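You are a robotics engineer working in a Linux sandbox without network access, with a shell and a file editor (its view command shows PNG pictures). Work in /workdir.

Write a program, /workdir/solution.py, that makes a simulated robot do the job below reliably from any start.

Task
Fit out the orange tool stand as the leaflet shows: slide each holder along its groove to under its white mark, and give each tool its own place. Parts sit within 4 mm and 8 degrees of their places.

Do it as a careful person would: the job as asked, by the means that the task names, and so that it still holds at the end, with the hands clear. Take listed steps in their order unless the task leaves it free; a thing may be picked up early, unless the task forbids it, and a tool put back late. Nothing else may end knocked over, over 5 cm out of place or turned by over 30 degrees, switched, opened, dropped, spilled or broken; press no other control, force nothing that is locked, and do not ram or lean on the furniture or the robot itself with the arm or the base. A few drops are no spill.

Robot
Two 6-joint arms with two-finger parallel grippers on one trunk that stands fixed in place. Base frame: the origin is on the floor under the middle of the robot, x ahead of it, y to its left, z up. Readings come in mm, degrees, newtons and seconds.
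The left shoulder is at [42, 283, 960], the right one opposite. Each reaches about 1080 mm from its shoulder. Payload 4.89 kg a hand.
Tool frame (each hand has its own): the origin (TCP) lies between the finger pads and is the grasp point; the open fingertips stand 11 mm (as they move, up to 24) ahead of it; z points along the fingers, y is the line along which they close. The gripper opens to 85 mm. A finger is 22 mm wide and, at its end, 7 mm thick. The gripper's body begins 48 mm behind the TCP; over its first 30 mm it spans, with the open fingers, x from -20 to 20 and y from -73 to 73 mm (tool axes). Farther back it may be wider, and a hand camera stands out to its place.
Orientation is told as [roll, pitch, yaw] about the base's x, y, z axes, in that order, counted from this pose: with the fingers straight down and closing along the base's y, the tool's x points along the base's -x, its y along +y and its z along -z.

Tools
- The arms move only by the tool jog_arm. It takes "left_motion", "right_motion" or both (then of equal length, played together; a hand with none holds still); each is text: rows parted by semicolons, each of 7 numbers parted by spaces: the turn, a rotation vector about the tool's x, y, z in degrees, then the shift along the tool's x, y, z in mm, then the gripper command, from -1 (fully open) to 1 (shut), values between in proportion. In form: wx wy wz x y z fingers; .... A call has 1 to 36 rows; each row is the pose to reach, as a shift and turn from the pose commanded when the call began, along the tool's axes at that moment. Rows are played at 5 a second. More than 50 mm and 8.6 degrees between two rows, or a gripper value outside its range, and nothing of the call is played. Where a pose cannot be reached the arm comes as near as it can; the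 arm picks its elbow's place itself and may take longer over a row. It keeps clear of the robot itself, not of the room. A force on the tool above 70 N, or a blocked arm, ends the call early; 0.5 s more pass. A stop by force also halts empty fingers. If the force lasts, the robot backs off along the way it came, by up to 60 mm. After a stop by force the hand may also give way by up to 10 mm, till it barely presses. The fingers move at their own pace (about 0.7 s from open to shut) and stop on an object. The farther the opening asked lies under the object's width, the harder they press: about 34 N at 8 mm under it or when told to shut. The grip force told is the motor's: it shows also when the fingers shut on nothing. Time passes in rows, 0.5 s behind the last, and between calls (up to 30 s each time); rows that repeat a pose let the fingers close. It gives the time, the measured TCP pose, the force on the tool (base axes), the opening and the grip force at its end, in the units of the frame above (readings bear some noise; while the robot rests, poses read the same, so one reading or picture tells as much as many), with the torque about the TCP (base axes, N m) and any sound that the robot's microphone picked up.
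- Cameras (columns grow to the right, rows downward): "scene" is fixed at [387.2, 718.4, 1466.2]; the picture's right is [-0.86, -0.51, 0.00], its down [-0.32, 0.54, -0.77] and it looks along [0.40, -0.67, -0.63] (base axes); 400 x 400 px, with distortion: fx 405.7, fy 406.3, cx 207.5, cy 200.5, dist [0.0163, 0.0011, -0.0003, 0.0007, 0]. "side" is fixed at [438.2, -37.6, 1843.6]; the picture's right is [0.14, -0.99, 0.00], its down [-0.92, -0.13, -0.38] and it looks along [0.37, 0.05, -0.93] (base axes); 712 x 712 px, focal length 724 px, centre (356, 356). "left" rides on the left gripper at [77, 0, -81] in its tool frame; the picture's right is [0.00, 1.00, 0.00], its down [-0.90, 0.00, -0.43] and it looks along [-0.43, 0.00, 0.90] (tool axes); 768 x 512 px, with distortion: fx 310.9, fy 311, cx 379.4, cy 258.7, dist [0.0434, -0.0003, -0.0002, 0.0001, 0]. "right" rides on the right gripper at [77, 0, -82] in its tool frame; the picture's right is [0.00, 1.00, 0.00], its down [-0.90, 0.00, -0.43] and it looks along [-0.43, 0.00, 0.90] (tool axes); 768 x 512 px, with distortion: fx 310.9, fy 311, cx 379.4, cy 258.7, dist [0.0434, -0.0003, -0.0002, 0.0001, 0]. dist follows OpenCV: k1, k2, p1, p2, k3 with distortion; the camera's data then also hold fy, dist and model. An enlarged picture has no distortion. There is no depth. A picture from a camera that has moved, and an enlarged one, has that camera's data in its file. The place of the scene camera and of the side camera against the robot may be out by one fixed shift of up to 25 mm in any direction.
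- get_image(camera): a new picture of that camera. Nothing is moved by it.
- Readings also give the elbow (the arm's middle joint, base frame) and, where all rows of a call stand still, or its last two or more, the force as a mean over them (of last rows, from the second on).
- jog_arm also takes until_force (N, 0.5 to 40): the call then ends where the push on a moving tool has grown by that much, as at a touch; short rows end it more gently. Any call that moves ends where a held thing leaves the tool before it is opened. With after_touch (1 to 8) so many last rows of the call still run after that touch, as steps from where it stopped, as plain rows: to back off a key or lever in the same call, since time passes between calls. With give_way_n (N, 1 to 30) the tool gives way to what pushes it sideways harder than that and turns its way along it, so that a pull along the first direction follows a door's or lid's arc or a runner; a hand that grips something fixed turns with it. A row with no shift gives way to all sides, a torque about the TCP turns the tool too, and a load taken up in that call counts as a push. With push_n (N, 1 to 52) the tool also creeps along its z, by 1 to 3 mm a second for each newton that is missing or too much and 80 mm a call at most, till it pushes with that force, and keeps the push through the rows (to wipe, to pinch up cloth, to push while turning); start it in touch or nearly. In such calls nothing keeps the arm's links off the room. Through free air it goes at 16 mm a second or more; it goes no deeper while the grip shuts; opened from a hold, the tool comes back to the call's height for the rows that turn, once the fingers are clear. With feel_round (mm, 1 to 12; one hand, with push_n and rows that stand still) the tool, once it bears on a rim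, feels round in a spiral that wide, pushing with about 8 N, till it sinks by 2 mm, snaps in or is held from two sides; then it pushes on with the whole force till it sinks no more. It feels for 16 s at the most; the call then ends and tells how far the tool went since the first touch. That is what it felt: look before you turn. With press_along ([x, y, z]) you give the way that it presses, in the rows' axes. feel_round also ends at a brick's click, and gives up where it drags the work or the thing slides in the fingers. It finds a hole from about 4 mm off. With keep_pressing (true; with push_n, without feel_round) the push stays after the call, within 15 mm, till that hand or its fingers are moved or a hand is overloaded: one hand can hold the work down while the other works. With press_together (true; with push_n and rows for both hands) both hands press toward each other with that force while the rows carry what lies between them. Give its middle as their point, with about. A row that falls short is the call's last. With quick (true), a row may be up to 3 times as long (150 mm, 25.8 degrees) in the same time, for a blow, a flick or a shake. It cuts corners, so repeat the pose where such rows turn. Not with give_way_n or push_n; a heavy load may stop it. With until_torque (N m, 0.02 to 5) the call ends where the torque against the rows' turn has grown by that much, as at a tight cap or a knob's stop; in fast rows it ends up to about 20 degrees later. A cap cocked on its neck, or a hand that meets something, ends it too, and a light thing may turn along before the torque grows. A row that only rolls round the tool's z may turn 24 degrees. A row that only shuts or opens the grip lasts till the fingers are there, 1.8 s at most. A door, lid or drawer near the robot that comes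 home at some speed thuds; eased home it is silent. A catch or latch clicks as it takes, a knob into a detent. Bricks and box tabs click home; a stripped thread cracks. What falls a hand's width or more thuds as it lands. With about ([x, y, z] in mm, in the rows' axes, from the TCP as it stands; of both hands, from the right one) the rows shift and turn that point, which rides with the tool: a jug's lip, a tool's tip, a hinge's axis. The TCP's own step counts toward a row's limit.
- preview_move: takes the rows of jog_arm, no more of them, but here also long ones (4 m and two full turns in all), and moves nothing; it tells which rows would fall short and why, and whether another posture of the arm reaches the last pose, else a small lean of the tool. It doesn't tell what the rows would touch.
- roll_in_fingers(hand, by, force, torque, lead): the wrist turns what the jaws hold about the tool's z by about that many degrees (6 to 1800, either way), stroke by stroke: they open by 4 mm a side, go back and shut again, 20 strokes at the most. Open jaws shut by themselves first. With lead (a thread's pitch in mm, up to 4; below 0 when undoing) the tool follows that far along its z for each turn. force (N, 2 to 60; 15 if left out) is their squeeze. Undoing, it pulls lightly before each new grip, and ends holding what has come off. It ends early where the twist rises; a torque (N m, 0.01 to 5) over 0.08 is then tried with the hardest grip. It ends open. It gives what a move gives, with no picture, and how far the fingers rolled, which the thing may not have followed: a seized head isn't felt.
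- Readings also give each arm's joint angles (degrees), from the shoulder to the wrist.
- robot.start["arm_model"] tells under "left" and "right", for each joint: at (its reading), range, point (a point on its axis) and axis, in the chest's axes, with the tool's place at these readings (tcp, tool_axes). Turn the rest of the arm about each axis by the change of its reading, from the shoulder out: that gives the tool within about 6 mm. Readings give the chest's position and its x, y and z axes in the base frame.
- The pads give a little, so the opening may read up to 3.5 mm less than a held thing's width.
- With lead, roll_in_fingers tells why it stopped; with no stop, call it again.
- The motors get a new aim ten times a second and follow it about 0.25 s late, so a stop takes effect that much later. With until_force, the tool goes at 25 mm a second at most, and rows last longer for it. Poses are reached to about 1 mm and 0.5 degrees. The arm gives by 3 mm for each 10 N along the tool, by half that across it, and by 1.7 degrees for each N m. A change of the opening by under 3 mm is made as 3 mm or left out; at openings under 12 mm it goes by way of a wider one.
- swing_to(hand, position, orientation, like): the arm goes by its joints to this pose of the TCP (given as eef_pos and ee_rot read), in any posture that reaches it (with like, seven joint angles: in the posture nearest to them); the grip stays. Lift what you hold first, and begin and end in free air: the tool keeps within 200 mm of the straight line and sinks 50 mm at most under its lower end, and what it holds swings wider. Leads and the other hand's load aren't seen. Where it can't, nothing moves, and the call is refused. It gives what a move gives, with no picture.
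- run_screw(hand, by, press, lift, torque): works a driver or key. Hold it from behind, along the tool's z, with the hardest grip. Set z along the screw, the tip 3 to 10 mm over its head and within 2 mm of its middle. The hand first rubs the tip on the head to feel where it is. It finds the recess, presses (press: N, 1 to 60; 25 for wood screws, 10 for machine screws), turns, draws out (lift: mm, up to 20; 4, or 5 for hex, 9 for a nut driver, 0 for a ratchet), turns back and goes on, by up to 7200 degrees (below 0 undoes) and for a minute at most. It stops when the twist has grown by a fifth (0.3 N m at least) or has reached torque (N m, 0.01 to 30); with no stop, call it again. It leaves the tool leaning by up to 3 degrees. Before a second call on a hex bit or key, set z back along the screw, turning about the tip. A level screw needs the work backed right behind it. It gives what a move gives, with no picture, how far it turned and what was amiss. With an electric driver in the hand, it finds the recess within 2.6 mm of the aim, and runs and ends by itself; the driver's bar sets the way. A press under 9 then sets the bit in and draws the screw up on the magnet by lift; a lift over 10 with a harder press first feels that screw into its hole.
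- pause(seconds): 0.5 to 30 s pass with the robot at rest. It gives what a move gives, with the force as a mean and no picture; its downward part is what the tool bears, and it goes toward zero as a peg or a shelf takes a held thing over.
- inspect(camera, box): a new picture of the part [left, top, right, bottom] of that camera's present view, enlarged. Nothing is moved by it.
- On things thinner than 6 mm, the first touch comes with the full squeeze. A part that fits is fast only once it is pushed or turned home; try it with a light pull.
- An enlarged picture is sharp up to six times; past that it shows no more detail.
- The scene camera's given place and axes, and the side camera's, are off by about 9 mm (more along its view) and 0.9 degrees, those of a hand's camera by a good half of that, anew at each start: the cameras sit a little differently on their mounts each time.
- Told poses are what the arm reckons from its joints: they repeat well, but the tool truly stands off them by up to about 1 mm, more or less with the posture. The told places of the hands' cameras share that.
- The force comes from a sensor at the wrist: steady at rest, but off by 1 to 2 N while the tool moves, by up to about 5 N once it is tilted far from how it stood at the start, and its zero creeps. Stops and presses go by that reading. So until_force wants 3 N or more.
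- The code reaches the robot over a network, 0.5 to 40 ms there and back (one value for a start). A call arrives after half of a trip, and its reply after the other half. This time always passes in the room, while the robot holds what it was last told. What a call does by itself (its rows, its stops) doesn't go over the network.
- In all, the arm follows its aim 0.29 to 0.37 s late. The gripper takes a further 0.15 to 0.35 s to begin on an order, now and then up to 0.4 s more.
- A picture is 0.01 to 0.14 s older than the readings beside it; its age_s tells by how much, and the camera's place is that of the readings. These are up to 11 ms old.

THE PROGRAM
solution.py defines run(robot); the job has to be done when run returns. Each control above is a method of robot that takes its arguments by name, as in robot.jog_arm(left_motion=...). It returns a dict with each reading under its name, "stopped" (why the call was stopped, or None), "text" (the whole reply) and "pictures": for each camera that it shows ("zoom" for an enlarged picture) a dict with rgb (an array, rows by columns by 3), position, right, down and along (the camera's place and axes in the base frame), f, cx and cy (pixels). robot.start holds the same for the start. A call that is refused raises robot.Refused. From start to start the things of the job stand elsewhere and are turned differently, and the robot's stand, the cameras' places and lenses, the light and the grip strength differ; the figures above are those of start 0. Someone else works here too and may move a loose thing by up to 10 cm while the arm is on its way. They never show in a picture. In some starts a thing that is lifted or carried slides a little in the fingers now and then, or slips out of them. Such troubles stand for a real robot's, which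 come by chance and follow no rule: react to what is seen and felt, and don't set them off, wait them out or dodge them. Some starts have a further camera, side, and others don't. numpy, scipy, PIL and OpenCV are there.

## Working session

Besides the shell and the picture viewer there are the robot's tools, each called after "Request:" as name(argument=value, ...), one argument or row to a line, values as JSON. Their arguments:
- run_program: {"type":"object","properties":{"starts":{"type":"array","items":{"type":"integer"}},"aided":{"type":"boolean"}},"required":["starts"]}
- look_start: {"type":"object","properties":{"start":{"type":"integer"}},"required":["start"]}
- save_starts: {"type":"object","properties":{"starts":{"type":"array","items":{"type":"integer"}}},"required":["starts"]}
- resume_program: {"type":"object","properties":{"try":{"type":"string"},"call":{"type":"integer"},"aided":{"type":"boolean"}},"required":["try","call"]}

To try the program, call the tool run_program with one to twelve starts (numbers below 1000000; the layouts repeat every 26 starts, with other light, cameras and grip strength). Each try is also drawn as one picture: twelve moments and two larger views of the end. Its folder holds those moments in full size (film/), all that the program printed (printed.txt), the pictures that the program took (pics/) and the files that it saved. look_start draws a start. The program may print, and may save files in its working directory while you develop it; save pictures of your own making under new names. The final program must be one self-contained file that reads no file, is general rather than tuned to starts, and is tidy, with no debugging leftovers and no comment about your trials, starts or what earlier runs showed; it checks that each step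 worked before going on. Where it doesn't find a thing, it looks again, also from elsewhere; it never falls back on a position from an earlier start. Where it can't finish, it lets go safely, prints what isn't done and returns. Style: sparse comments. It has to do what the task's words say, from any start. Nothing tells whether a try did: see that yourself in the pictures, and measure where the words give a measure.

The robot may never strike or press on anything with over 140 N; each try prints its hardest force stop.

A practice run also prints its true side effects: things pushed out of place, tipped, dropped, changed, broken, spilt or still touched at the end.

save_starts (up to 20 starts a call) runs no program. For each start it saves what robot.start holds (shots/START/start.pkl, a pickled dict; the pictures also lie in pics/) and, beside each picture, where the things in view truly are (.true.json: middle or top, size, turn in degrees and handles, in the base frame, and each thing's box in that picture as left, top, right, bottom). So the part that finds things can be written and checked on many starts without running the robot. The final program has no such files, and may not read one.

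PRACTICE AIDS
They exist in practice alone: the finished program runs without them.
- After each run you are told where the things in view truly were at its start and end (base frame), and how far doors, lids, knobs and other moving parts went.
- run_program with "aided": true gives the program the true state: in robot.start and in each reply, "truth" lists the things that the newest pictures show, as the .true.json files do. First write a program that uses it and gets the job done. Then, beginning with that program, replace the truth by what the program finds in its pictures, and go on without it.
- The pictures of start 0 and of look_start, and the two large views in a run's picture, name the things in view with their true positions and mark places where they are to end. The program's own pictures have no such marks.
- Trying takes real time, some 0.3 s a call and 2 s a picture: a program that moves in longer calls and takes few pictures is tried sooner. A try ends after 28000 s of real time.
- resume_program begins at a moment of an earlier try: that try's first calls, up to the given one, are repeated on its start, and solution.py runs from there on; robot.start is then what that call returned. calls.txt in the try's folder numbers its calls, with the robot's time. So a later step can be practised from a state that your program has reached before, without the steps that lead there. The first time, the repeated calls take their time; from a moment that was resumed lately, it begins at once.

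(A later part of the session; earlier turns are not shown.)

```bash
cd /workdir; cat src/j_job.py
```

```text
# ---------------------------------------------------------------- the steps of the leaflet

class Step:
    """A part, its support, its place in the support's frame and the poses in that frame that lead there."""

    def __init__(self, part, support, place, way):
        self.part, self.support, self.place, self.way = part, support, place, np.array(way)
        self.tried, self.trouble = [], None

    @property
    def goal(self):
        return self.support.T @ self.place

    @property
    def path(self):
        return self.support.T @ self.way

    def carried(self, shop):
        bodies = shop.bodies(self.part)
        gap = gaps(moved(self.path, self.part.model.balls), bodies).min(axis=0)
        return np.where([body is self.support for body in bodies], FAR, gap)

    def options(self, shop):
        return [Options(shop, arm, self.part, self.path, CLEAR, self.carried(shop), blindness=self.blindness) for arm in shop.arms]

    def blindness(self, cameras):
        """A cost for cameras that look at the work from behind the board's face."""
        return np.clip(apply(inv(self.support.T), cameras[:, :3, 3])[:, 0] / 4 + 2, 0, 10)

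    def sight(self, shop, arm):
        """Looks at the load and its support. Returns what gives the tool's pose for the part's in the support's frame."""
        view = arm.look()
        shop.sight_load(arm, view)
        support, hand = self.sight_support(shop, view), inv(arm.hold)
        return lambda local: support @ local @ hand

    def error(self):
        """How far the part's middle is from its place, in the support's axes."""
        return apply(inv(self.support.T), self.part.middle) - apply(self.place, self.part.shape.middle)

    def correction(self):
        """Points at which to push the part, the way to push it and the fingers' opening, if it needs that."""
        return None


class Hang(Step):
    """A holder enters its groove at one end of the board, tipped back a little, which gives it the most play.
    If it can only be held for so far, it is pushed for the rest."""

    def __init__(self, part, board, side, tongue_width, flank, held_for=np.inf):
        mark, self.groove = MARKS[part.name]
        self.side, self.flank, self.mouth = side, flank, side * (BOARD_END + tongue_width / 2)
        self.length = abs(self.mouth - mark)
        self.depth = min(held_for, self.length)
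        way = [shift(-35, 0, 20) @ self.entered(-10), self.entered(-10)]
        way += [self.entered(d) for d in np.linspace(0, self.depth, int(self.depth / 40) + 2)]
        super().__init__(part, board, hung(part.name, mark), way)

    def entered(self, depth):
        return shift(-0.9, self.mouth - self.side * depth, self.groove + 1.3) @ turn(EY, 3) @ shift(0, 0, -NECK)

    def sight_support(self, shop, view):
        return shop.sight_board(view, self.part.middle)

    def deliver(self, shop, arm):
        along = -self.side * self.support.T[:3, 1]
        arm.line(self.sight(shop, arm)(self.entered(-10)), 8, until_force=6)
        for x, z in (0, 0), (0, 0), (0, 3), (0, -3), (-2, 0):
            tool = self.sight(shop, arm)
            arm.reach(tool(shift(x, 0, z) @ self.entered(-4)))
            arm.feel(along)
            if self.progress(arm, tool) > 12 and self.runs_true(shop, arm):
                tool, depth = self.sight(shop, arm), self.held_depth(shop, arm)
                for _ in range(4):
                    if abs(depth - self.progress(arm, tool)) > 1:
                        arm.line(shift((depth - self.progress(arm, tool)) * along) @ arm.aim, 5, until_force=12)
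                if self.progress(arm, tool) > 30:
                    return
            arm.line(shift((-10 - self.progress(arm, tool)) * along) @ arm.aim, 5)
        arm.line(tool(self.way[0]))
        raise Trouble(f"the {self.part.name} does not enter its groove")

    def held_depth(self, shop, arm):
        """How far the hand goes with the holder: as far as it is free to."""
        depths = np.linspace(self.depth, self.length, 9)
        paths = self.support.T @ np.array([[self.entered(d) for d in row] for row in np.linspace(self.depth, depths, 6)])
        rating = Rating(shop, arm, self.part, paths @ inv(arm.hold), arm.opening, arm.opening + SPARE, CLEAR)
        free = (rating.cost < rating.cost[0] + 2) & ~rating.blocked.any(axis=1) & (rating.q[0, :, 4] * arm.q[4] > 0)
        return depths[free].max(initial=self.depth)

    def progress(self, arm, tool):
        return -self.side * (arm.T[:3, 3] - tool(self.entered(0))[:3, 3]) @ self.support.T[:3, 1]

    def runs_true(self, shop, arm):
        """Whether the held holder lies level and in line with its groove."""
        self.sight(shop, arm)
        local = inv(self.support.T) @ self.part.T
        x, _, z = apply(local, (0, 0, NECK))
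        return abs(x + 1) < 4.5 and abs(z - self.groove - 1) < 6 and abs(local[2, 1]) < 0.15

    def find(self, shop, view):
        return shop.sight_holder(view, self.part, self.part.middle) is not None

    def correction(self):
        miss, spring = self.error()[1], 3.0 if self.part.contents else 0.0
        if abs(miss) > max(1.8, 0.85 * spring):
            points = [(x, self.flank[0] * np.sign(miss), self.flank[1]) for x in (-20, -38)]
            return points, -(miss + spring * np.sign(miss)) * self.support.T[:3, 1], 0


class Stow(Step):
    """A part goes on a holder."""

    def __init__(self, part, holder, place, way):
        super().__init__(part, holder, place, way)
        holder.tenants.append(part)

    def sight_support(self, shop, view):
        T = shop.sight_holder(view, self.support, self.part.middle)
        return shop.sight_board(view, self.part.middle) @ inv(shop.board.T) @ self.support.T if T is None else T

    def find(self, shop, view):
        support = self.sight_support(shop, view)
        starts = [inv(self.support.T) @ self.part.T, self.place]
        fits = [Fit([view], self.part.shape, support @ start, self.freedom, shop.bodies(self.part)) for start in starts]
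        fit = max(fits, key=lambda fit: fit.agreement)
        if fit.agreement > 0.4 and fit.seen > 25:
            self.part.T = self.support.T @ inv(support) @ fit.T
            return True


class Lower(Stow):
    """A part goes straight down into its holder, by so far, until it is felt to stand."""

    freedom = freedoms((1, 1, 1.5), (0.7, 0.7, 0.4))

    def __init__(self, part, holder, place, depth):
        self.depth = depth
        super().__init__(part, holder, place, [shift(0, 0, z) @ place for z in np.linspace(depth + 14, 0, 4)])

    def deliver(self, shop, arm):
        for along, across in (0, 0), (-4.5, 0), (4.5, 0), (0, 2), (-8, 0), (8, 0), (0, -2):
            tool = self.sight(shop, arm)
            ray = unit(-apply(inv(self.support.T) @ tool(self.way[0]), CAMERA[:3, 3])[:2] + self.place[:2, 3])
            x, y = along * ray + across * ray[::-1] * (1, -1)
            arm.reach(tool(shift(x, y, self.depth + 6) @ self.place))
            if arm.line(tool(shift(x, y, self.depth - 8) @ self.place), 1.5, until_force=3):
                arm.line(tool(shift(0, 0, 4) @ self.place), 5, until_force=5)
                free = arm.line(tool(shift(0, 0, -6) @ self.place), 1, until_force=3)
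                if not free and (arm.T[:3, 3] - tool(self.place)[:3, 3])[2] < 4:
                    return
            arm.line(tool(self.way[0]), 15)
        raise Trouble(f"the {self.part.name} does not go in")


class Loop(Stow):
    """A ring goes over a peg. If it has to be let go early, it is pushed for the rest."""

    freedom = freedoms((1, 2.5, 2.5), (2.5, 0.7, 0.7))

    def __init__(self, part, peg, bore, middle, let_go):
        def at(x, drop=0):
            return shift(x, 0, PEG_HEIGHT - drop) @ turn(EY, -90)

        way = [at(-95), at(-67), at(let_go), at(let_go, bore - 6)]
        super().__init__(part, peg, at(middle, bore - 7), way)

    def deliver(self, shop, arm):
        tool = self.sight(shop, arm)
        arm.reach(tool(self.way[0]))
        for local in self.way[1:-1]:
            if not arm.line(tool(local), 4, until_force=4):
                arm.line(tool(self.way[0]))
                raise Trouble(f"the {self.part.name} catches on its peg")
        arm.line(tool(self.way[-1]), 2, until_force=3)

    def correction(self):
        miss = self.error()[0]
        if miss < -2:
            front = -self.support.T[:3, 0] * self.part.shape.high[2] + 10 * EZ
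            return [front @ self.part.T[:3, :3]], -miss * self.support.T[:3, 0], 40


def leaflet(parts, board):
    """The leaflet's panels, each with its steps."""
    def in_rack(rack, names, level, depths):
        return [Lower(parts[name], parts[rack], shift(HOLE_DEPTH, y, level), depth)
                for name, y, depth in zip(names, (-HOLE_PITCH, 0, HOLE_PITCH), depths)]

    return [[Hang(parts["pocket"], board, -1, 50, (31, 16))],
            [Lower(parts["cork block"], parts["pocket"], shift(-22.8, 0, 37.6), 28)],
            [Hang(parts["walnut rack"], board, 1, 70, (56, 14), 55)],
            in_rack("walnut rack", ("gold centre", "black centre", "silver centre"), 27.7 - 40, (40, 40, 40)),
            [Hang(parts["beech rack"], board, 1, 70, (56, 11), 55)],
            in_rack("beech rack", ("blue tool", "green tool", "red tool"), 21.7, (85, 75, 60)),
            [Hang(parts[peg], board, -1, 34, (6.5, PEG_HEIGHT)) for peg in ("inner peg", "outer peg")],
            [Loop(parts["tape"], parts["outer peg"], 25, -18.2, -18.2), Loop(parts["disc"], parts["inner peg"], 13, -12.2, -42)]]


# ---------------------------------------------------------------- the job

class Fitter(Workshop):
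    def __init__(self, robot):
        super().__init__(robot)
        self.panels = leaflet(self.parts, self.board)
        self.step_of = {step.part: step for step in self.steps}
        self.lanes = Body("lanes", plain(box((-95, 70), (-325, 325), (0, 300)), box((0, 400), (-260, 260), (0, 300))))

    @property
    def steps(self):
        return sum(self.panels, [])

    def arrange(self, panel):
        """Fills a rack from its other end if the hands get at it much better that way."""
        costs = []
        for _ in range(2):
            panel.reverse()
            costs.append(0)
            for step in panel:
                with self.turn_of(step):
                    costs[-1] += min(np.min(step.part.model.lifting_costs + place.cost) for place in step.options(self))
        if costs[0] + 3 < costs[1]:
            panel.reverse()

    @contextlib.contextmanager
    def turn_of(self, step):
        """Plans as if the steps before this one were done."""
        earlier = [(s, s.part.T) for s in self.steps[:self.steps.index(step)] if not s.part.placed]
        for s, _ in earlier:
            s.part.T, s.part.placed = s.goal, True
        try:
            yield
        finally:
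            for s, T in earlier:
                s.part.T, s.part.placed = T, False

    def take(self, pick):
        arm = pick.arm
        try:
            self.go(arm, pick.start, WIDE_OPEN if self.roomy(arm, pick.start, WIDE_OPEN) else pick.ready)
            self.confirm(arm.look(), pick.part)
            self.grasp(pick)
        except Trouble as trouble:
            if not isinstance(trouble, Moved):
                self.step_of[pick.part].tried.append(pick)
            if isinstance(trouble, Missed):
                self.lose(pick.part)
            raise

    def grasp(self, pick):
        arm, part = pick.arm, pick.part
        grasp, arm.asked, part.examined = part.T @ pick.hand, pick.ready, False
        arm.line(grasp @ shift(pick.back))
        arm.reach(grasp @ shift(0.7 * pick.back))
        arm.line(grasp, 5, until_force=6)
        if apart(arm.T, grasp)[0] < 3.5:
            arm.grip(pick.width - 11)
            if pick.width - 6 < arm.opening < pick.width + 4:
                arm.load, arm.hold, arm.pick = part, pick.hold, pick
                for away in pick.away:
                    arm.line(grasp @ away, 12)
                return
            arm.grip(pick.ready)
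        arm.line(grasp @ shift(pick.back), 15)
        raise Missed(f"the fingers missed the {part.name}")

    def let_go(self, arm, back=CLEAR):
        part, arm.load = arm.load, None
        part.T = arm.T @ arm.hold
        arm.grip(arm.opening + SPARE)
        arm.line(arm.aim @ shift(0, 0, -back), back / 3)

    def free_spot(self, arm, swept=np.zeros((0, 4))):
        """A free spot of the bench for the load, best one from which it can be taken to its place: the load's pose
        there, the joint angles above it and whether it is such a one. None if there is no spot."""
        part, step, count = arm.load, self.step_of[arm.load], 6000
        self.sight_load(arm, arm.look())
        self.lanes.T = self.board.T
        with self.turn_of(step):
            places = step.options(self)
        for rest in sorted(part.model.rests, key=lambda rest: angle(rest[2, :3], part.model.rests[0][2, :3])):
            low, high = BENCH_LOW + part.shape.radius + 12, (120, 500)
            spots = np.c_[np.zeros((count, 2)), self.rng.uniform(-180, 180, count), self.rng.uniform(low, high, (count, 2)), np.zeros(count)]
            spots = self.board.T @ twists(spots) @ rest @ part.model.symmetries[self.rng.integers(len(part.model.symmetries), size=count)]
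            spots = spots[~np.isnan(joints(arm.hand, spots @ inv(arm.hold))[:, 0])][:1500]
            balls = moved(spots, part.model.balls[::1 + len(part.model.balls) // 40] + (0, 0, 0, 25))
            room = gaps(balls, self.bodies(part, self.fixed["bench"]) + [self.lanes]).min(axis=1) + 25
            centres = apply(spots, [part.shape.middle])
            low = swept[swept[:, 2] - swept[:, 3] < self.board.T[2, 3] + 100]
            room = np.minimum(room, np.min(norm(centres - low[:, :3]) - low[:, 3], axis=1, initial=200) - part.shape.radius + 5)
            spots, room = spots[room > 10], room[room > 10]
            rating = Rating(self, arm, part, lifts(spots) @ inv(arm.hold), arm.opening, arm.opening + SPARE, CLEAR)
            cost = rating.cost + 3 * (1 - room / 55) ** 2 + 20 * rating.blocked.any(axis=1)
            best = []
            for i in np.argsort(cost + self.rng.uniform(0, 1, len(cost)))[:24]:
                if cost[i] < 20:
                    with self.turn_of(step):
                        onward = direct_pick(self, part, spots[i], places)
                    best.append((onward is None, cost[i] + (onward.cost if onward else 0), i))
            if best:
                useless, _, i = min(best)
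                return spots[i], rating.q[0, i], not useless

    def set_down(self, arm, spot):
        if spot is None:
            raise Trouble(f"there is no room to put the {arm.load.name} down")
        part, (T, above, _) = arm.load, spot
        self.go(arm, above)
        self.sight_load(arm, arm.look())
        seat = T @ inv(arm.hold)
        arm.line(shift(0, 0, 7) @ seat, 5, until_force=5)
        arm.line(shift(0, 0, -2) @ seat, 0.6, until_force=3)
        self.let_go(arm)
        part.T = T

    def hand_over(self, giver, places):
        """Passes the load to the other hand, and back if need be. Returns the arm that holds it as its place needs."""
        for _ in range(3):
            q, pick, suits = handover(self, giver, places)
            self.go(giver, q)
            self.sight_load(giver, giver.look())
            pick.arm.asked = pick.ready
            pick.arm.travel(pick.start, self.bodies())
            self.grasp(pick)
            self.let_go(giver, APART)
            self.park(giver)
            giver = pick.arm
            self.sight_load(giver, giver.look())
            if suits:
                break
        return giver

    def move_aside(self, part, swept, depth=0):
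        pick = any_pick(self, part, self.step_of[part].tried)
        if pick is None or depth > 2:
            raise Stuck(f"the {part.name} is in the way")
        if pick.blockers:
            return self.move_aside(pick.blockers[0], np.vstack([swept, pick.swept]), depth + 1)
        self.take(pick)
        self.set_down(pick.arm, self.free_spot(pick.arm, swept))

    def fetch(self, step):
        """Takes the step's part in a way that suits its place, after moving it or what is in the way if need be."""
        choosy = True
        for _ in range(8):
            for part in self.parts.values():
                if part.T is None and (part is step.part or part.last_seen is not None):
                    self.seek(part)
            places = step.options(self)
            if min(place.cost.min() for place in places) == np.inf:
                break
            direct = direct_pick(self, step.part, step.part.T, places, step.tried)
            best = best_place(self, step.part, places)
            if direct and choosy and direct.cost > best.cost + 9 + 6 * len(direct.blockers):
                direct = None
            pick = direct or any_pick(self, step.part, step.tried)
            if pick is None:
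                raise Stuck(f"the {step.part.name} is out of reach")
            hindered = pick if direct or pick.blockers else best
            if hindered.blockers:
                self.move_aside(hindered.blockers[0], hindered.swept)
                continue
            self.take(pick)
            if direct:
                return pick.arm
            spot, choosy = self.free_spot(pick.arm), False
            if spot is None or not spot[-1]:
                return self.hand_over(pick.arm, places)
            self.set_down(pick.arm, spot)
        raise Stuck(f"there is no way to take the {step.part.name} to its place")

    def bring(self, arm, step):
        """Carries the load to the start of its way."""
        hands = step.part.model.symmetries @ inv(arm.hold)
        rating = Rating(self, arm, step.part, step.path[:, None] @ hands, arm.opening, arm.opening + SPARE, CLEAR, step.carried(self))
        i = np.argmin(rating.cost)
        if rating.cost[i] == np.inf or rating.blocked[i].any():
            raise Trouble(f"the {step.part.name} is held the wrong way")
        arm.hold = inv(hands[i])
        self.go(arm, rating.q[0, i])

    def push(self, part, points, way, opening):
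        """Pushes a hung part along a way with the fingertips, at the first point they get at, or clears the room for that."""
        along, length = unit(way), norm(way)
        turns = np.array([swing(EZ, along) @ turn(EZ, spin) @ turn(EY, tilt)
                          for spin in range(0, 360, 10) for tilt in range(-100, 101, 10)])
        edge = 11 * np.clip(3 * turns[:, :3, 0] @ along, -1, 1)[:, None] * EX + fingertip(opening) * EZ
        turns[:, :3, 3] = apply(part.T, points[0]) - 25 * along - np.einsum("nij,nj->ni", turns[:, :3, :3], edge)
        for _ in range(8):
            balls = moved(inv(part.T) @ turns, gripper(opening))
            gap = part.shape.distance(balls[..., :3]) - balls[..., 3]
            turns[:, :3, 3] += gap.min(axis=1)[:, None] * along
        turns = turns[(gap[:, :FINGER_BALLS].min(axis=1) < 0.2) & (gap[:, FINGER_BALLS:].min(axis=1) > 2)]
        tools = np.array([shift(d * along) @ turns for d in np.linspace(-12, length, int(length / 40) + 2)])
        tools = np.concatenate([tools[:1] @ shift(0, 0, -CLEAR), tools])
        slant, choices = 1 - turns[:, :3, 2] @ along, []
        for arm in self.arms:
            rating = Rating(self, arm, part, tools, opening, opening, CLEAR)
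            cost = rating.cost + 0.5 * arm.parked + (2 * slant + 20 * turns[:, 2, 1] ** 2 if opening else slant ** 2)
            choices.append((cost.min(), arm, rating, np.argmin(cost)))
        cost, arm, rating, i = min(choices, key=lambda choice: choice[0])
        if cost == np.inf:
            return points[1:] and self.push(part, points[1:], way, opening)
        if rating.blockers(i):
            return self.move_aside(rating.blockers(i)[0], arm.balls(rating.q[:, i], opening).reshape(-1, 4))
        self.go(arm, rating.q[0, i], opening)
        arm.reach(tools[1, i])
        arm.line(shift((length + 12) * along) @ arm.aim, 4, until_force=12)
        gone = np.clip((arm.T[:3, 3] - turns[i, :3, 3]) @ along, 0, None)
        part.move(shift(gone * along) @ part.T)
        arm.line(shift(-6 * along) @ arm.aim)
        arm.line(arm.aim @ shift(0, 0, -CLEAR), 15)

    def faces(self, arm, step):
        """Whether the camera has a near view of the part, and one from the front unless it is far off its place."""
        camera = arm.T @ CAMERA
        x, y, z = apply(inv(camera), step.part.middle)
        sideways = abs(unit(step.part.middle - camera[:3, 3]) @ self.board.T[:3, 1])
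        return z < 280 and abs(x) < 0.6 * z and -0.55 * z < y < 0.3 * z and (sideways < 0.55 or abs(step.error()[1]) > 10)

    def check(self, step):
        """Finds the part near where it was left on the stand, from more sides if need be."""
        part, views = step.part, []
        arm = next((arm for arm in self.arms if self.faces(arm, step)), None)
        for _ in range(3):
            if views or arm is None:
                _, arm, q = self.vantage(self.arms, part.middle[None], np.ones(1), 190, views, (1, 0, -0.9), (0, 0.2, 0.3))
                if arm is None:
                    break
                self.go(arm, q, WIDE_OPEN)
            if arm.asked < WIDE_OPEN and self.roomy(arm, arm.q, WIDE_OPEN):
                arm.grip(WIDE_OPEN)
            views.append(arm.look())
            if step.find(self, views[-1]):
                return
        self.lose(part)
        raise Trouble(f"the {part.name} is not on the stand")

    def settle(self, step):
        """Checks a part on the stand and pushes it to its place if it is short of it. Tools that rattle in a rack
        make it wander, so a filled rack is steadied by a touch first."""
        self.check(step)
        for _ in range(4):
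            if step.correction() is not None and step.part.contents and "rack" in step.part.name:
                self.push(step.part, [(step.part.shape.low[0], 0, step.flank[1])], 2 * self.board.T[:3, 0], 0)
                self.check(step)
            if step.correction() is not None:
                self.push(step.part, *step.correction())
                self.check(step)
        distance, degrees = step.part.off(step.goal)
        if distance > 4 or degrees > 8:
            raise Trouble(f"the {step.part.name} is {distance:.0f} mm and {degrees:.0f} degrees off its place")

    def do(self, step):
        part = step.part
        if not part.placed:
            if step.trouble and isinstance(step, Stow):
                self.settle(self.step_of[step.support])
            arm = self.fetch(step)
            step.tried.append(arm.pick)
            self.bring(arm, step)
            try:
                step.deliver(self, arm)
            except Dropped:
                part.T, arm.load = arm.T @ arm.hold, None
            if arm.load:
                self.let_go(arm)
            part.placed = True
        self.settle(step)

    def recover(self, trouble):
        """Frees the hands after a trouble."""
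        for arm in self.arms:
            for _ in range(2):
                try:
                    if arm.load and not isinstance(trouble, Dropped):
                        self.set_down(arm, self.free_spot(arm))
                except Trouble as further:
                    trouble = further
            if arm.load:
                part = arm.load
                if not isinstance(trouble, Dropped):
                    arm.line(shift(0, 0, -400) @ arm.aim, 5, until_force=4)
                    self.let_go(arm)
                part.T, arm.load = arm.T @ arm.hold, None
                self.lose(part)

    def work(self, step):
        """Tries a step until it is done or patience is used up."""
        patience = 6
        while patience > 0 and (step.support is self.board or step.support.placed):
            try:
                self.do(step)
                step.trouble = None
                return
            except Trouble as trouble:
                step.trouble, patience = trouble, patience - trouble.weight
                self.recover(trouble)
        step.trouble = step.trouble or f"the {step.support.name} is not up"

    def fit_out(self):
        """Does the steps in their order, then goes over them once more to see that all still holds."""
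        self.survey()
        for panel in self.panels:
            if len(panel) == 3:
                self.arrange(panel)
            for step in panel:
                self.work(step)
        for step in self.steps + [step for step in self.steps[::-1] if "rack" in step.part.name and step.part.placed]:
            self.work(step)
        for arm in self.arms:
            self.park(arm)
        for step in self.steps:
            if step.trouble:
                print(f"Not done: the {step.part.name}, because {step.trouble}.")


def run(robot):
    try:
        Fitter(robot).fit_out()
    except Trouble as trouble:
        print(f"The stand is not fitted out, because {trouble}.")
```

```bash
cd /workdir; cat src/h_shop.py src/f_search.py
```

```text
# ---------------------------------------------------------------- looking

SLIPS = twists(np.array([*itertools.product([0], (-12, 0, 12), [0], (-6, 0, 6), [0], (-3, 4, 11)),
                         *itertools.product((-8, 0, 8), [0], (-8, 0, 8), [0], [0], [0])], float))


def past_board(eyes, points):
    """Which lines of sight the board hides, all in the stand's frame."""
    hidden = False
    for x in 0, 18:
        a, b = eyes - x * EX, points - x * EX
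        cross = a + (b - a) * (a[..., :1] / ((a - b)[..., :1] + 1e-9))
        hidden |= (a[..., 0] * b[..., 0] < 0) & (np.abs(cross[..., 1]) < BOARD_END + 8) & (cross[..., 2] < BOARD_TOP + 8)
    return hidden


class Workshop:
    """What is known of the bench, and how to learn more by looking."""

    def __init__(self, robot):
        self.rng = np.random.default_rng(1)
        self.left, self.right = self.arms = [Arm(robot, hand, self.rng) for hand in HANDS]
        self.left.other, self.right.other = self.right, self.left
        self.fixed = {name: Body(name, shape) for name, shape in furniture().items()}
        self.board = self.fixed["board"]
        self.parts = {name: Part(name, model) for kind, model in models().items()
                      for name in (("inner peg", "outer peg") if kind == "peg" else (kind,))}
        self.unexplored = Body("unexplored bench", plain(box((-282, 411), (-451, 960), (0, 115))))

    def bodies(self, *but):
        everything = [*self.fixed.values(), *self.parts.values(), self.unexplored]
        return [body for body in everything if body.T is not None and body not in but]

    def loose_parts(self):
        return [part for part in self.parts.values() if part.T is not None and not part.placed]

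    def park(self, arm):
        if not arm.parked:
            arm.travel(arm.rest, self.bodies())

    def roomy(self, arm, q, opening):
        return gaps(arm.balls(q[None], opening), self.bodies()).min() > 7

    def go(self, arm, q, opening=None):
        """Parks the other arm and travels to q; a load stays over the bench. Empty fingers take on the opening."""
        def over_bench(places):
            return np.all(apply(inv(self.board.T), places)[:, :2] > BENCH_LOW + 20, axis=1)

        self.park(arm.other)
        if opening is not None and (opening < arm.asked or self.roomy(arm, arm.q, opening)):
            arm.asked = opening
        arm.travel(q, self.bodies(arm.load), over_bench if arm.load else None)
        if opening is not None and arm.asked != opening:
            arm.grip(opening)

    def vantage(self, arms, points, need, distance, used=(), along=(0.2, 0, -1), spread=(0.5, 0.5, 0), count=4000):
        """The gain, arm and joint angles from which a camera sees the most of the points, from a new side."""
        rng = self.rng
        target = points[rng.choice(len(points), count, p=need / need.sum())]
        along = unit(rng.normal(along, spread, (count, 3))) @ self.board.T[:3, :3].T
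        right = unit(np.cross(rng.normal(size=(count, 3)), along))
        eyes = target - along * distance * rng.uniform(0.85, 1.3, (count, 1))
        cameras = np.tile(np.eye(4), (count, 1, 1))
        cameras[:, :3] = np.stack([right, np.cross(along, right), along, eyes], axis=-1)
        cameras = cameras @ turn(EX, -12)
        options = []
        for arm in arms:
            q = joints(arm.hand, cameras @ inv(CAMERA))
            index = np.flatnonzero(~np.isnan(q[:, 0]))[:3000]
            local = apply(inv(cameras[index]), points)
            x, y = local[..., 0] / local[..., 2], local[..., 1] / local[..., 2]
            seen = (local[..., 2] > 0) & (np.abs(x) < 1.0) & (y > -0.68) & (y < 0.15)
            seen &= ~past_board(apply(inv(self.board.T), eyes[index])[:, None], apply(inv(self.board.T), points))
            gain = (seen * worth(eyes[index, None] - points, distance)) @ need
            gain *= np.exp(-norm((q[index] - arm.q) * STRIDE) / 3000) * (1 - 0.5 * strain(q[index]))
            for view in used:
                gain *= np.clip(norm(eyes[index] - view.T[:3, 3]) / (0.5 * distance), 0.1, 1)
            options += [(g, arm, q[i]) for g, i in zip(gain, index) if g > 0]
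        options.sort(key=lambda option: -option[0])
        for gain, arm, q in options[:300]:
            balls = arm.balls(q[None], WIDE_OPEN)
            if min(gaps(balls, self.bodies()).min(), arm.own_gap(balls, arm.other.rest)[0]) > 18:
                return gain, arm, q
        return 0, None, None

    def view_of(self, points, used, distance=220, arms=None, along=(0.2, 0, -1), spread=(0.5, 1, 0)):
        """A picture of the points from a new side, in a list that is empty if there is no such side."""
        points = np.atleast_2d(points)
        for scale in 1, 1.5, 2.2:
            _, arm, q = self.vantage(arms or self.arms, points, np.ones(len(points)), scale * distance, used, along,
                                     scale * np.array(spread), 40000 // len(points))
            if arm:
                self.go(arm, q, WIDE_OPEN)
                return [arm.look()]
        return []

    def locate_stand(self):
        """Looks round from where the hands start, then has each of them look at the stand's face."""
        fixed = [fixed_view(picture) for name, picture in self.left.robot.start["pictures"].items() if name not in HANDS]
        homes, views = [shift(arm.T[:3, 3]) for arm in self.arms], []
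        for yaw, pitch in (0, -35), (-40, -35), (40, -35), (-70, -20), (0, -15):
            for arm, home in zip(self.arms, homes):
                q = joints(arm.hand, home @ turn(EZ, yaw) @ turn(EY, pitch) @ FINGERS_DOWN)
                if arm.own_gap(arm.balls(q, WIDE_OPEN), arm.other.q)[0] > 0:
                    arm.travel(q[0], [])
                    views.append(arm.look())
            self.board.T = find_stand(fixed + views, self.rng)
            if self.board.T is not None and self.calibrate(views):
                break
        else:
            raise Trouble("the orange stand is not to be seen")
        self.unexplored.T = self.board.T
        self.choose_rests()
        face = apply(self.board.T, [(-10, y, z) for y in (-BOARD_END, 0, BOARD_END) for z in (0, BOARD_TOP)])
        for arm in self.arms:
            views += self.view_of(face, (), 400, [arm], (1, 0, -0.8), (0, 0.5, 0.1))
        self.calibrate(views)
        return views

    def choose_rests(self):
        for arm in self.arms:
            rests = joints(arm.hand, [shift(400, y * arm.side, z) @ FINGERS_DOWN for y in (560, 480, 400) for z in (1170, 1260)])
            arm.rest = rests[np.argmax(gaps(arm.balls(rests, WIDE_OPEN) + (0, 0, 0, 25), self.bodies()).min(axis=1))]

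    def calibrate(self, views):
        found = calibrate(views, self.board, self.fixed["feet"].shape, [arm.mount for arm in self.arms])
        for body in self.fixed.values():
            body.T = self.board.T
        return found

    def bench_points(self, spacing, centre=None, radius=np.inf):
        x, y = np.meshgrid(np.arange(BENCH_LOW[0] + 10, BENCH_HIGH[0], spacing), np.arange(BENCH_LOW[1] + 10, 560, spacing))
        points = np.c_[x.ravel(), y.ravel(), np.zeros(x.size)]
        points = apply(self.board.T, points[self.board.shape.distance(points + 15 * EZ) > 5])
        return points if centre is None else points[norm((points - centre)[:, :2]) < radius]

    def search(self, views, centre=None, radius=np.inf):
        screens = [self.fixed[name] for name in ("board", "posts", "block", "clamp post", "shelf")]
        return Search(views, self.bench_points(4.5, centre, radius), self.bench_points(20), screens, self.rng)

    def explore(self, arms, points, need, used, distance=300):
        """Takes a picture of the points that need it most, and lessens their need."""
        gain, arm, q = self.vantage(arms, points + 15 * EZ, need, distance, used)
        if gain < 0.004 * len(points):
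            return []
        self.go(arm, q, WIDE_OPEN)
        view = arm.look()
        need *= 1 - 0.6 * worth(view.T[:3, 3] - points, distance) * view.shows(points + 15 * EZ, [self.board])
        return [view]

    def survey(self):
        """Finds the stand, then the parts."""
        views = self.locate_stand()
        points = self.bench_points(35)
        x, y = apply(inv(self.board.T), points)[:, :2].T
        need, close = np.where((x < 0) | (y > 0), 1.0, 0.5), []
        for _ in range(10):
            close += self.explore(self.arms, points, need, close)
        views += close
        self.calibrate(views)
        for looks in self.behind_board, self.fill_in, self.fill_in, self.fill_in, None:
            search = self.search(views)
            for part in self.parts.values():
                if part.T is None:
                    find = search.find(part.model, self.bodies(self.unexplored))
                    if find.score < 0.45:
                        fallen = search.find(part.model, self.bodies(self.unexplored), fallen=True)
                        find = fallen if fallen.sure and fallen.score > find.score else find
                    part.T = find.T if find.score > LIKELY else None
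            if looks is None or all(part.T is not None for part in self.parts.values()):
                break
            looks(views)
        self.unexplored.T = None

    def behind_board(self, views):
        """Adds pictures along the back of the board."""
        for y in 150, -150, 0:
            views += self.view_of(apply(self.board.T, (34, y, 40)), views, 260)

    def fill_in(self, views):
        """Adds pictures of what the others show least."""
        points = self.bench_points(35)
        need = np.exp(-3 * sum(worth(view.T[:3, 3] - points, 300) * view.shows(points + 15 * EZ, [self.board]) for view in views))
        for _ in range(2):
            views += self.explore(self.arms, points, need, views)

    def seek(self, part):
        """Looks for a part that is not where it was: first near there, then all over the bench."""
        views, finds, decoys = [], [], []
        for centre, radius, looks in [(part.last_seen, 150, 3)] * (part.last_seen is not None) + [(None, np.inf, 10)]:
            points = self.bench_points(30, centre, radius)
            need = np.ones(len(points))
            for k in range(looks if len(points) else 0):
                views += self.explore(self.arms, points, need, views)
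                if k == 4:
                    self.behind_board(views)
                hint = self.search(views, centre, radius).find(part.model, self.bodies() + decoys, fallen=True)
                if hint.score > LIKELY - 0.04:
                    finds.append(self.examine(part, apply(hint.T, part.shape.middle), views))
                    if finds[-1].sure:
                        return
                    decoys += [Body("decoy", part.shape, hint.T)] * (centre is None or k > 0)
        part.last_seen = None
        if likeliest(finds).score < LIKELY:
            raise Stuck(f"the {part.name} is not to be found")
        part.T = likeliest(finds).T

    def examine(self, part, point, views):
        """Looks from three sides at where a part may have fallen, and at the loose parts it may have knocked."""
        close = []
        for _ in range(3):
            close += self.view_of(point, close)
        views += close
        search = self.search(close, point, 100)
        stale = {other: search.judge(other.model, other.T, self.bodies(other)) for other in self.loose_parts()
                 if norm(other.middle - point) < 90}
        stale = {other: find for other, find in stale.items() if not find.sure}
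        found = search.find(part.model, self.bodies(*stale), True, True)
        if found.sure:
            part.T, part.examined = found.T, True
            for other in stale:
                find = search.find(other.model, self.bodies(other), True, True)
                if find.score > max(LIKELY, stale[other].score):
                    other.T = find.T
        return found

    def lose(self, part):
        part.last_seen, part.T, part.placed = part.middle, None, False

    def confirm(self, view, target):
        """Brings the loose parts in a view up to date. Raises Moved if the target or another one has been moved."""
        changed = []
        for part in self.loose_parts():
            others, T, tilt = self.bodies(part), part.T, 0.5 if part.model.steady(part.T) else 3
            if part is not target and norm(part.middle - view.T[:3, 3]) > 330:
                continue
            freedom = freedoms((tilt, tilt, 3), (3, 3, 0.4))
            fit = Fit([view], part.shape, T, freedom, others)
            if part is not target and (fit.seen < 40 or fit.agreement > 0.35):
                continue
            search = self.search([view], part.middle, 125)
            here, elsewhere = search.judge(part.model, fit.T, others), search.find(part.model, others)
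            rival = Fit([view], part.shape, elsewhere.T, freedom, others) if elsewhere.score > max(1.2 * here.score, LIKELY) else fit
            if rival.agreement > max(fit.agreement + 0.05, 0.5):
                part.T = rival.T
            elif part is target and fit.agreement < (0.3 if part.examined else 0.5):
                self.lose(part)
                raise Moved(f"the {part.name} is gone")
            elif part is target:
                part.T = fit.T
            if max(part.off(T)) > 6:
                changed.append(part.name)
        if changed:
            raise Moved(f"the {changed[0]} has moved")

    def sight_load(self, arm, view):
        """Measures how the load sits in the fingers."""
        part, pads = arm.load, apply(inv(arm.hold), (fingertip(arm.opening) - 12) * EZ)
        freedom, others = freedoms((1.5, 6, 1.5), (4, 0.7, 4), arm.T), self.bodies(part)

        def fit(spreads, slip=np.eye(4)):
            return Fit([view], part.shape, arm.T @ slip @ arm.hold, freedom, others, spreads + (0.5, 0.3), pads)

        def merit(trial):
            return trial.agreement - 0.004 * sum(apart(trial.T @ shift(pads), arm.T @ arm.hold @ shift(pads)))

        best = max(fit((0.8,)), fit((2.5, 1)), key=merit)
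        if merit(best) < 0.68:
            best = max(best, *(fit((1.8, 0.8), slip) for slip in SLIPS), key=merit)
        if best.agreement > 0.25:
            arm.hold = inv(arm.T) @ best.T
        elif arm.pick.width < THIN:
            raise Dropped(f"the {part.name} is not in the fingers")
        part.T = arm.T @ arm.hold

    def sight_board(self, view, near):
        """The board's pose as this picture shows it, the truest near a point."""
        fit = Fit([view], self.board.shape, self.board.T, freedoms((0.1, 0.1, 0.15), (1, 1, 1)), self.bodies(self.board),
                  (1.5, 0.7, 0.4), apply(inv(self.board.T), near))
        return fit.T if fit.agreement > 0.4 else self.board.T

    def sight_holder(self, view, holder, near):
        """The pose of a hung holder as this picture shows it, or None. What is on the holder moves with it."""
        board, others = self.sight_board(view, near), self.bodies(holder, *holder.contents)
        y = (inv(self.board.T) @ holder.T)[1, 3]

        def fit(offset):
            contents = [Body(part.name, part.shape, shift(offset * board[:3, 1]) @ part.T) for part in holder.contents]
            return Fit([view], holder.shape, board @ hung(holder.name, y + offset),
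                       freedoms((0.15, 0.4, 0.2), (0.3, 3, 0.3), board), others + contents, (2.5, 1, 0.5))

        best = fit(0)
        if best.agreement < 0.65 and best.seen > 30:
            best = max([best, *map(fit, range(-48, 49, 8))], key=lambda trial: trial.agreement + 0.05 * (trial is best))
        if best.agreement < 0.45 or best.seen < 30:
            return None
        holder.move(self.board.T @ hung(holder.name, (inv(board) @ best.T)[1, 3]))
        return best.T


# ---------------------------------------------------------------- finding the parts

LIKELY = 0.29


class Find(NamedTuple):
    """A pose, the share of its edges that the pictures confirm, and that share lessened by how much its colour is off."""
    score: float = 0
    agreement: float = 0
    T: np.ndarray = None

    @property
    def sure(self):
        return self.score > LIKELY and self.agreement > 0.55


def likeliest(finds):
    return max(finds, key=lambda find: find.score, default=Find())


def worth(rays, distance):
    """How much a camera at the end of each ray tells: the most from near and from above."""
    length = norm(rays)
    return np.minimum(distance / length, 1) ** 1.5 * np.clip(rays[..., 2] / length / 0.8, 0, 1) ** 2


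def bell(values, mean, spread):
    return np.exp(-0.5 * np.sum(((values - mean) / spread) ** 2, axis=-1)) / np.prod(spread)


def outline_match(view, grain, points, along):
    """How well the grain of a picture follows edges, given by points and directions in the camera's frame."""
    flat = points[..., :2] / points[..., 2:]
    u, v = np.moveaxis(along[..., :2] - flat * along[..., 2:], -1, 0)
    seen = sample(grain, flat * view.f + view.centre)
    return np.mean((seen[..., 0] * (v * v - u * u) - seen[..., 1] * 2 * u * v) / (u * u + v * v + 1e-6), axis=-1)


class Search:
    """Looks for parts that rest at the cells, which are points on the bench."""

    def __init__(self, views, cells, bench, screens, rng):
        self.cells, self.rng, self.views, self.tints, self.grains, weights = cells, rng, [], [], [], []
        for view in views:
            weight = view.shows(cells + 25 * EZ, screens) * worth(view.T[:3, 3] - cells, 200)
            bare = bench[view.shows(bench, screens)]
            if len(bare) < 8 or not weight.any():
                continue
            r, g, b = cv2.split(np.log(cv2.GaussianBlur(view.rgb.astype(np.float32), (0, 0), 1) + 8))
            tint = cv2.merge([g, r - g, g - b])
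            dx, dy = (cv2.Sobel(view.tone, -1, *order) for order in ((1, 0), (0, 1)))
            xx, yy, xy = (np.sum(a * b, axis=2) for a, b in ((dx, dx), (dy, dy), (dx, dy)))
            grain = cv2.merge([xx - yy, 2 * xy]) / (xx + yy + 9 * np.median(xx + yy) + 30)[..., None]
            self.views.append(view)
            self.tints.append(tint - np.median(sample(tint, view.project(bare)), axis=0))
            self.grains.append(cv2.GaussianBlur(grain, (0, 0), 1.6))
            weights.append(weight)
        weights = np.reshape(weights, (-1, len(cells)))
        weights *= weights > 0.3 * weights.max(axis=0, initial=0)
        self.weights = weights / (weights.sum(axis=0) + 0.02)

    def cell(self, model, T):
        return np.argmin(norm(self.cells - apply(T, model.core).mean(axis=0)))

    def colour(self, model, cells, points, T):
        """How well the pictures show the paint of the model, tilted like T, at points with a row for each of the cells."""
        score, paints = np.zeros(points.shape[:-2]), model.paint[:1] if T[2, 2] > 0.8 else model.paint[-2:]
        for view, tint, weight in zip(self.views, self.tints, self.weights[:, cells]):
            seen = sample(tint, view.project(points[weight > 0]))
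            mine = sum(bell(seen, *paint) for paint in paints)
            share = (mine / (mine + bell(seen, (-0.1, 0.005, 0), (0.3, 0.035, 0.045)) + 10)).mean(axis=-1)
            score[weight > 0] += weight[weight > 0, None] * share
        return score

    def edges(self, model, cells, poses):
        """How well the pictures show the model's outline, for each of the cells and each of the poses there."""
        score = np.zeros((len(cells), len(poses)))
        points, along = model.outlines
        for view, grain, weight in zip(self.views, self.grains, self.weights[:, cells]):
            back, mine = inv(view.T), np.flatnonzero(weight)
            rays = unit(view.T[:3, 3] - self.cells[cells[mine]])
            places = apply(back, self.cells[cells[mine]]).astype(np.float32)
            for k, T in enumerate(poses if len(mine) else ()):
                side = np.argmax(rays @ T[:3, :3] @ DIRECTIONS.T, axis=1)
                R = (back[:3, :3] @ T[:3, :3]).T.astype(np.float32)
                local = (points @ R + (back[:3, :3] @ T[:3, 3]).astype(np.float32))[side] + places[:, None]
                score[mine, k] += weight[mine] * outline_match(view, grain, local, (along @ R)[side])
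        return score

    def guesses(self, model, rest, count):
        """The likeliest poses for one way of resting, apart from each other."""
        def turned(n):
            same = model.round and abs(rest[2, 2]) > 0.99
            return np.array([turn(EZ, 360 * k / n) @ rest for k in range(1 if same else n)])

        def colour(cells, poses):
            return self.colour(model, cells, self.cells[cells, None, None] + apply(poses, model.core), rest)

        cells = np.arange(len(self.cells))
        cells = np.argsort(-colour(cells, turned(6)).max(axis=1))[:max(len(cells) // 12, 400)]
        poses = turned(int(np.clip(model.shape.radius, 36, 60)))
        score = self.edges(model, cells, poses) * (0.15 + colour(cells, poses))
        found = []
        for _ in range(count):
            i, k = np.unravel_index(np.argmax(score), score.shape)
            if score[i, k] > 0:
                found.append((score[i, k], shift(self.cells[cells[i]]) @ poses[k]))
            near = norm(self.cells[cells] - self.cells[cells[i]]) < 15
            score[np.ix_(near, model.round | (poses[:, 0, :3] @ poses[k, 0, :3] > 0.85))] = 0
        return found

    def tumble(self, model, T):
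        """Lets a guess tilt and rise, as on top of something else, to where its outline shows best."""
        cell, (points, along), middle = self.cell(model, T), model.outlines, shift(model.shape.middle)
        best, count = T[None], 1200
        for size in 1, 0.8, 0.6, 0.45, 0.3, 0.2, 0.12, 0.07:
            moves = twists(size * self.rng.normal(size=(count, 6)) * np.repeat([600 / model.shape.radius, 6], 3))
            trials = np.vstack([best, best[self.rng.integers(len(best), size=count)] @ middle @ moves @ inv(middle)])
            lowest = trials[:, 2, 3] + (trials[:, 2, :3] @ model.shape.extent.T).min(axis=1)
            trials[:, 2, 3] += np.maximum(self.cells[cell, 2] - 2 - lowest, 0)
            score = 0
            for i in np.argsort(-self.weights[:, cell])[:4]:
                local = (inv(self.views[i].T) @ trials).astype(np.float32)
                side = np.argmax(inv(local @ middle)[:, :3, 3] @ DIRECTIONS.T, axis=1)
                edges = apply(local, points[side]), along[side] @ np.swapaxes(local[:, :3, :3], 1, 2)
                score += self.weights[i, cell] * outline_match(self.views[i], cv2.GaussianBlur(self.grains[i], (0, 0), 4 * size), *edges)
            score *= 0.15 + self.colour(model, [cell], apply(trials, model.core)[None], T)[0]
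            best = trials[np.argsort(-score)[:int(5 + 40 * size)]]
        return best[0]

    def judge(self, model, T, others):
        """Fits the model near a pose."""
        cell = self.cell(model, T)
        views = [self.views[i] for i in np.argsort(-self.weights[:, cell])[:5] if self.weights[i, cell] > 0]
        tilt = 0 if model.steady(T) else 4
        fit = Fit(views, model.shape, T, freedoms((tilt, tilt, 6), (5, 5, 2)), others)
        colour = self.colour(model, [cell], apply(fit.T, model.core)[None, None], T)[0, 0]
        return Find(fit.agreement * (0.2 + 0.8 * colour), fit.agreement, fit.T)

    def find(self, model, others, fallen=False, heaped=False):
        """The best match that is clear of the other bodies. It may have fallen over, or even lie on top of something."""
        guesses = [self.guesses(model, rest, 12) for rest in (model.rests if fallen else model.rests[:1])]
        guesses = [[guess for guess in row if not overlaps(model, guess[1], others, 6)] for row in guesses]
        poses = [T for _, T in sorted(sum(guesses, []), key=lambda guess: -guess[0])[:10 if fallen else 5]]
        if heaped:
            poses += [self.tumble(model, T) for row in guesses for _, T in row[:3]]
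        finds = [self.judge(model, T, others) for T in poses]
        best = likeliest([find for find in finds if not overlaps(model, find.T, others, 6)])
        if best.T is None:
            return best
        return likeliest([best] + [self.judge(model, shift(step) @ best.T, others) for step in ring(4.5, 0, 4)])


def overlaps(model, T, bodies, depth):
    return gaps(moved(T, model.balls)[None], [body for body in bodies if body.name not in ("disc stand", "feet")]).min() < -depth
```

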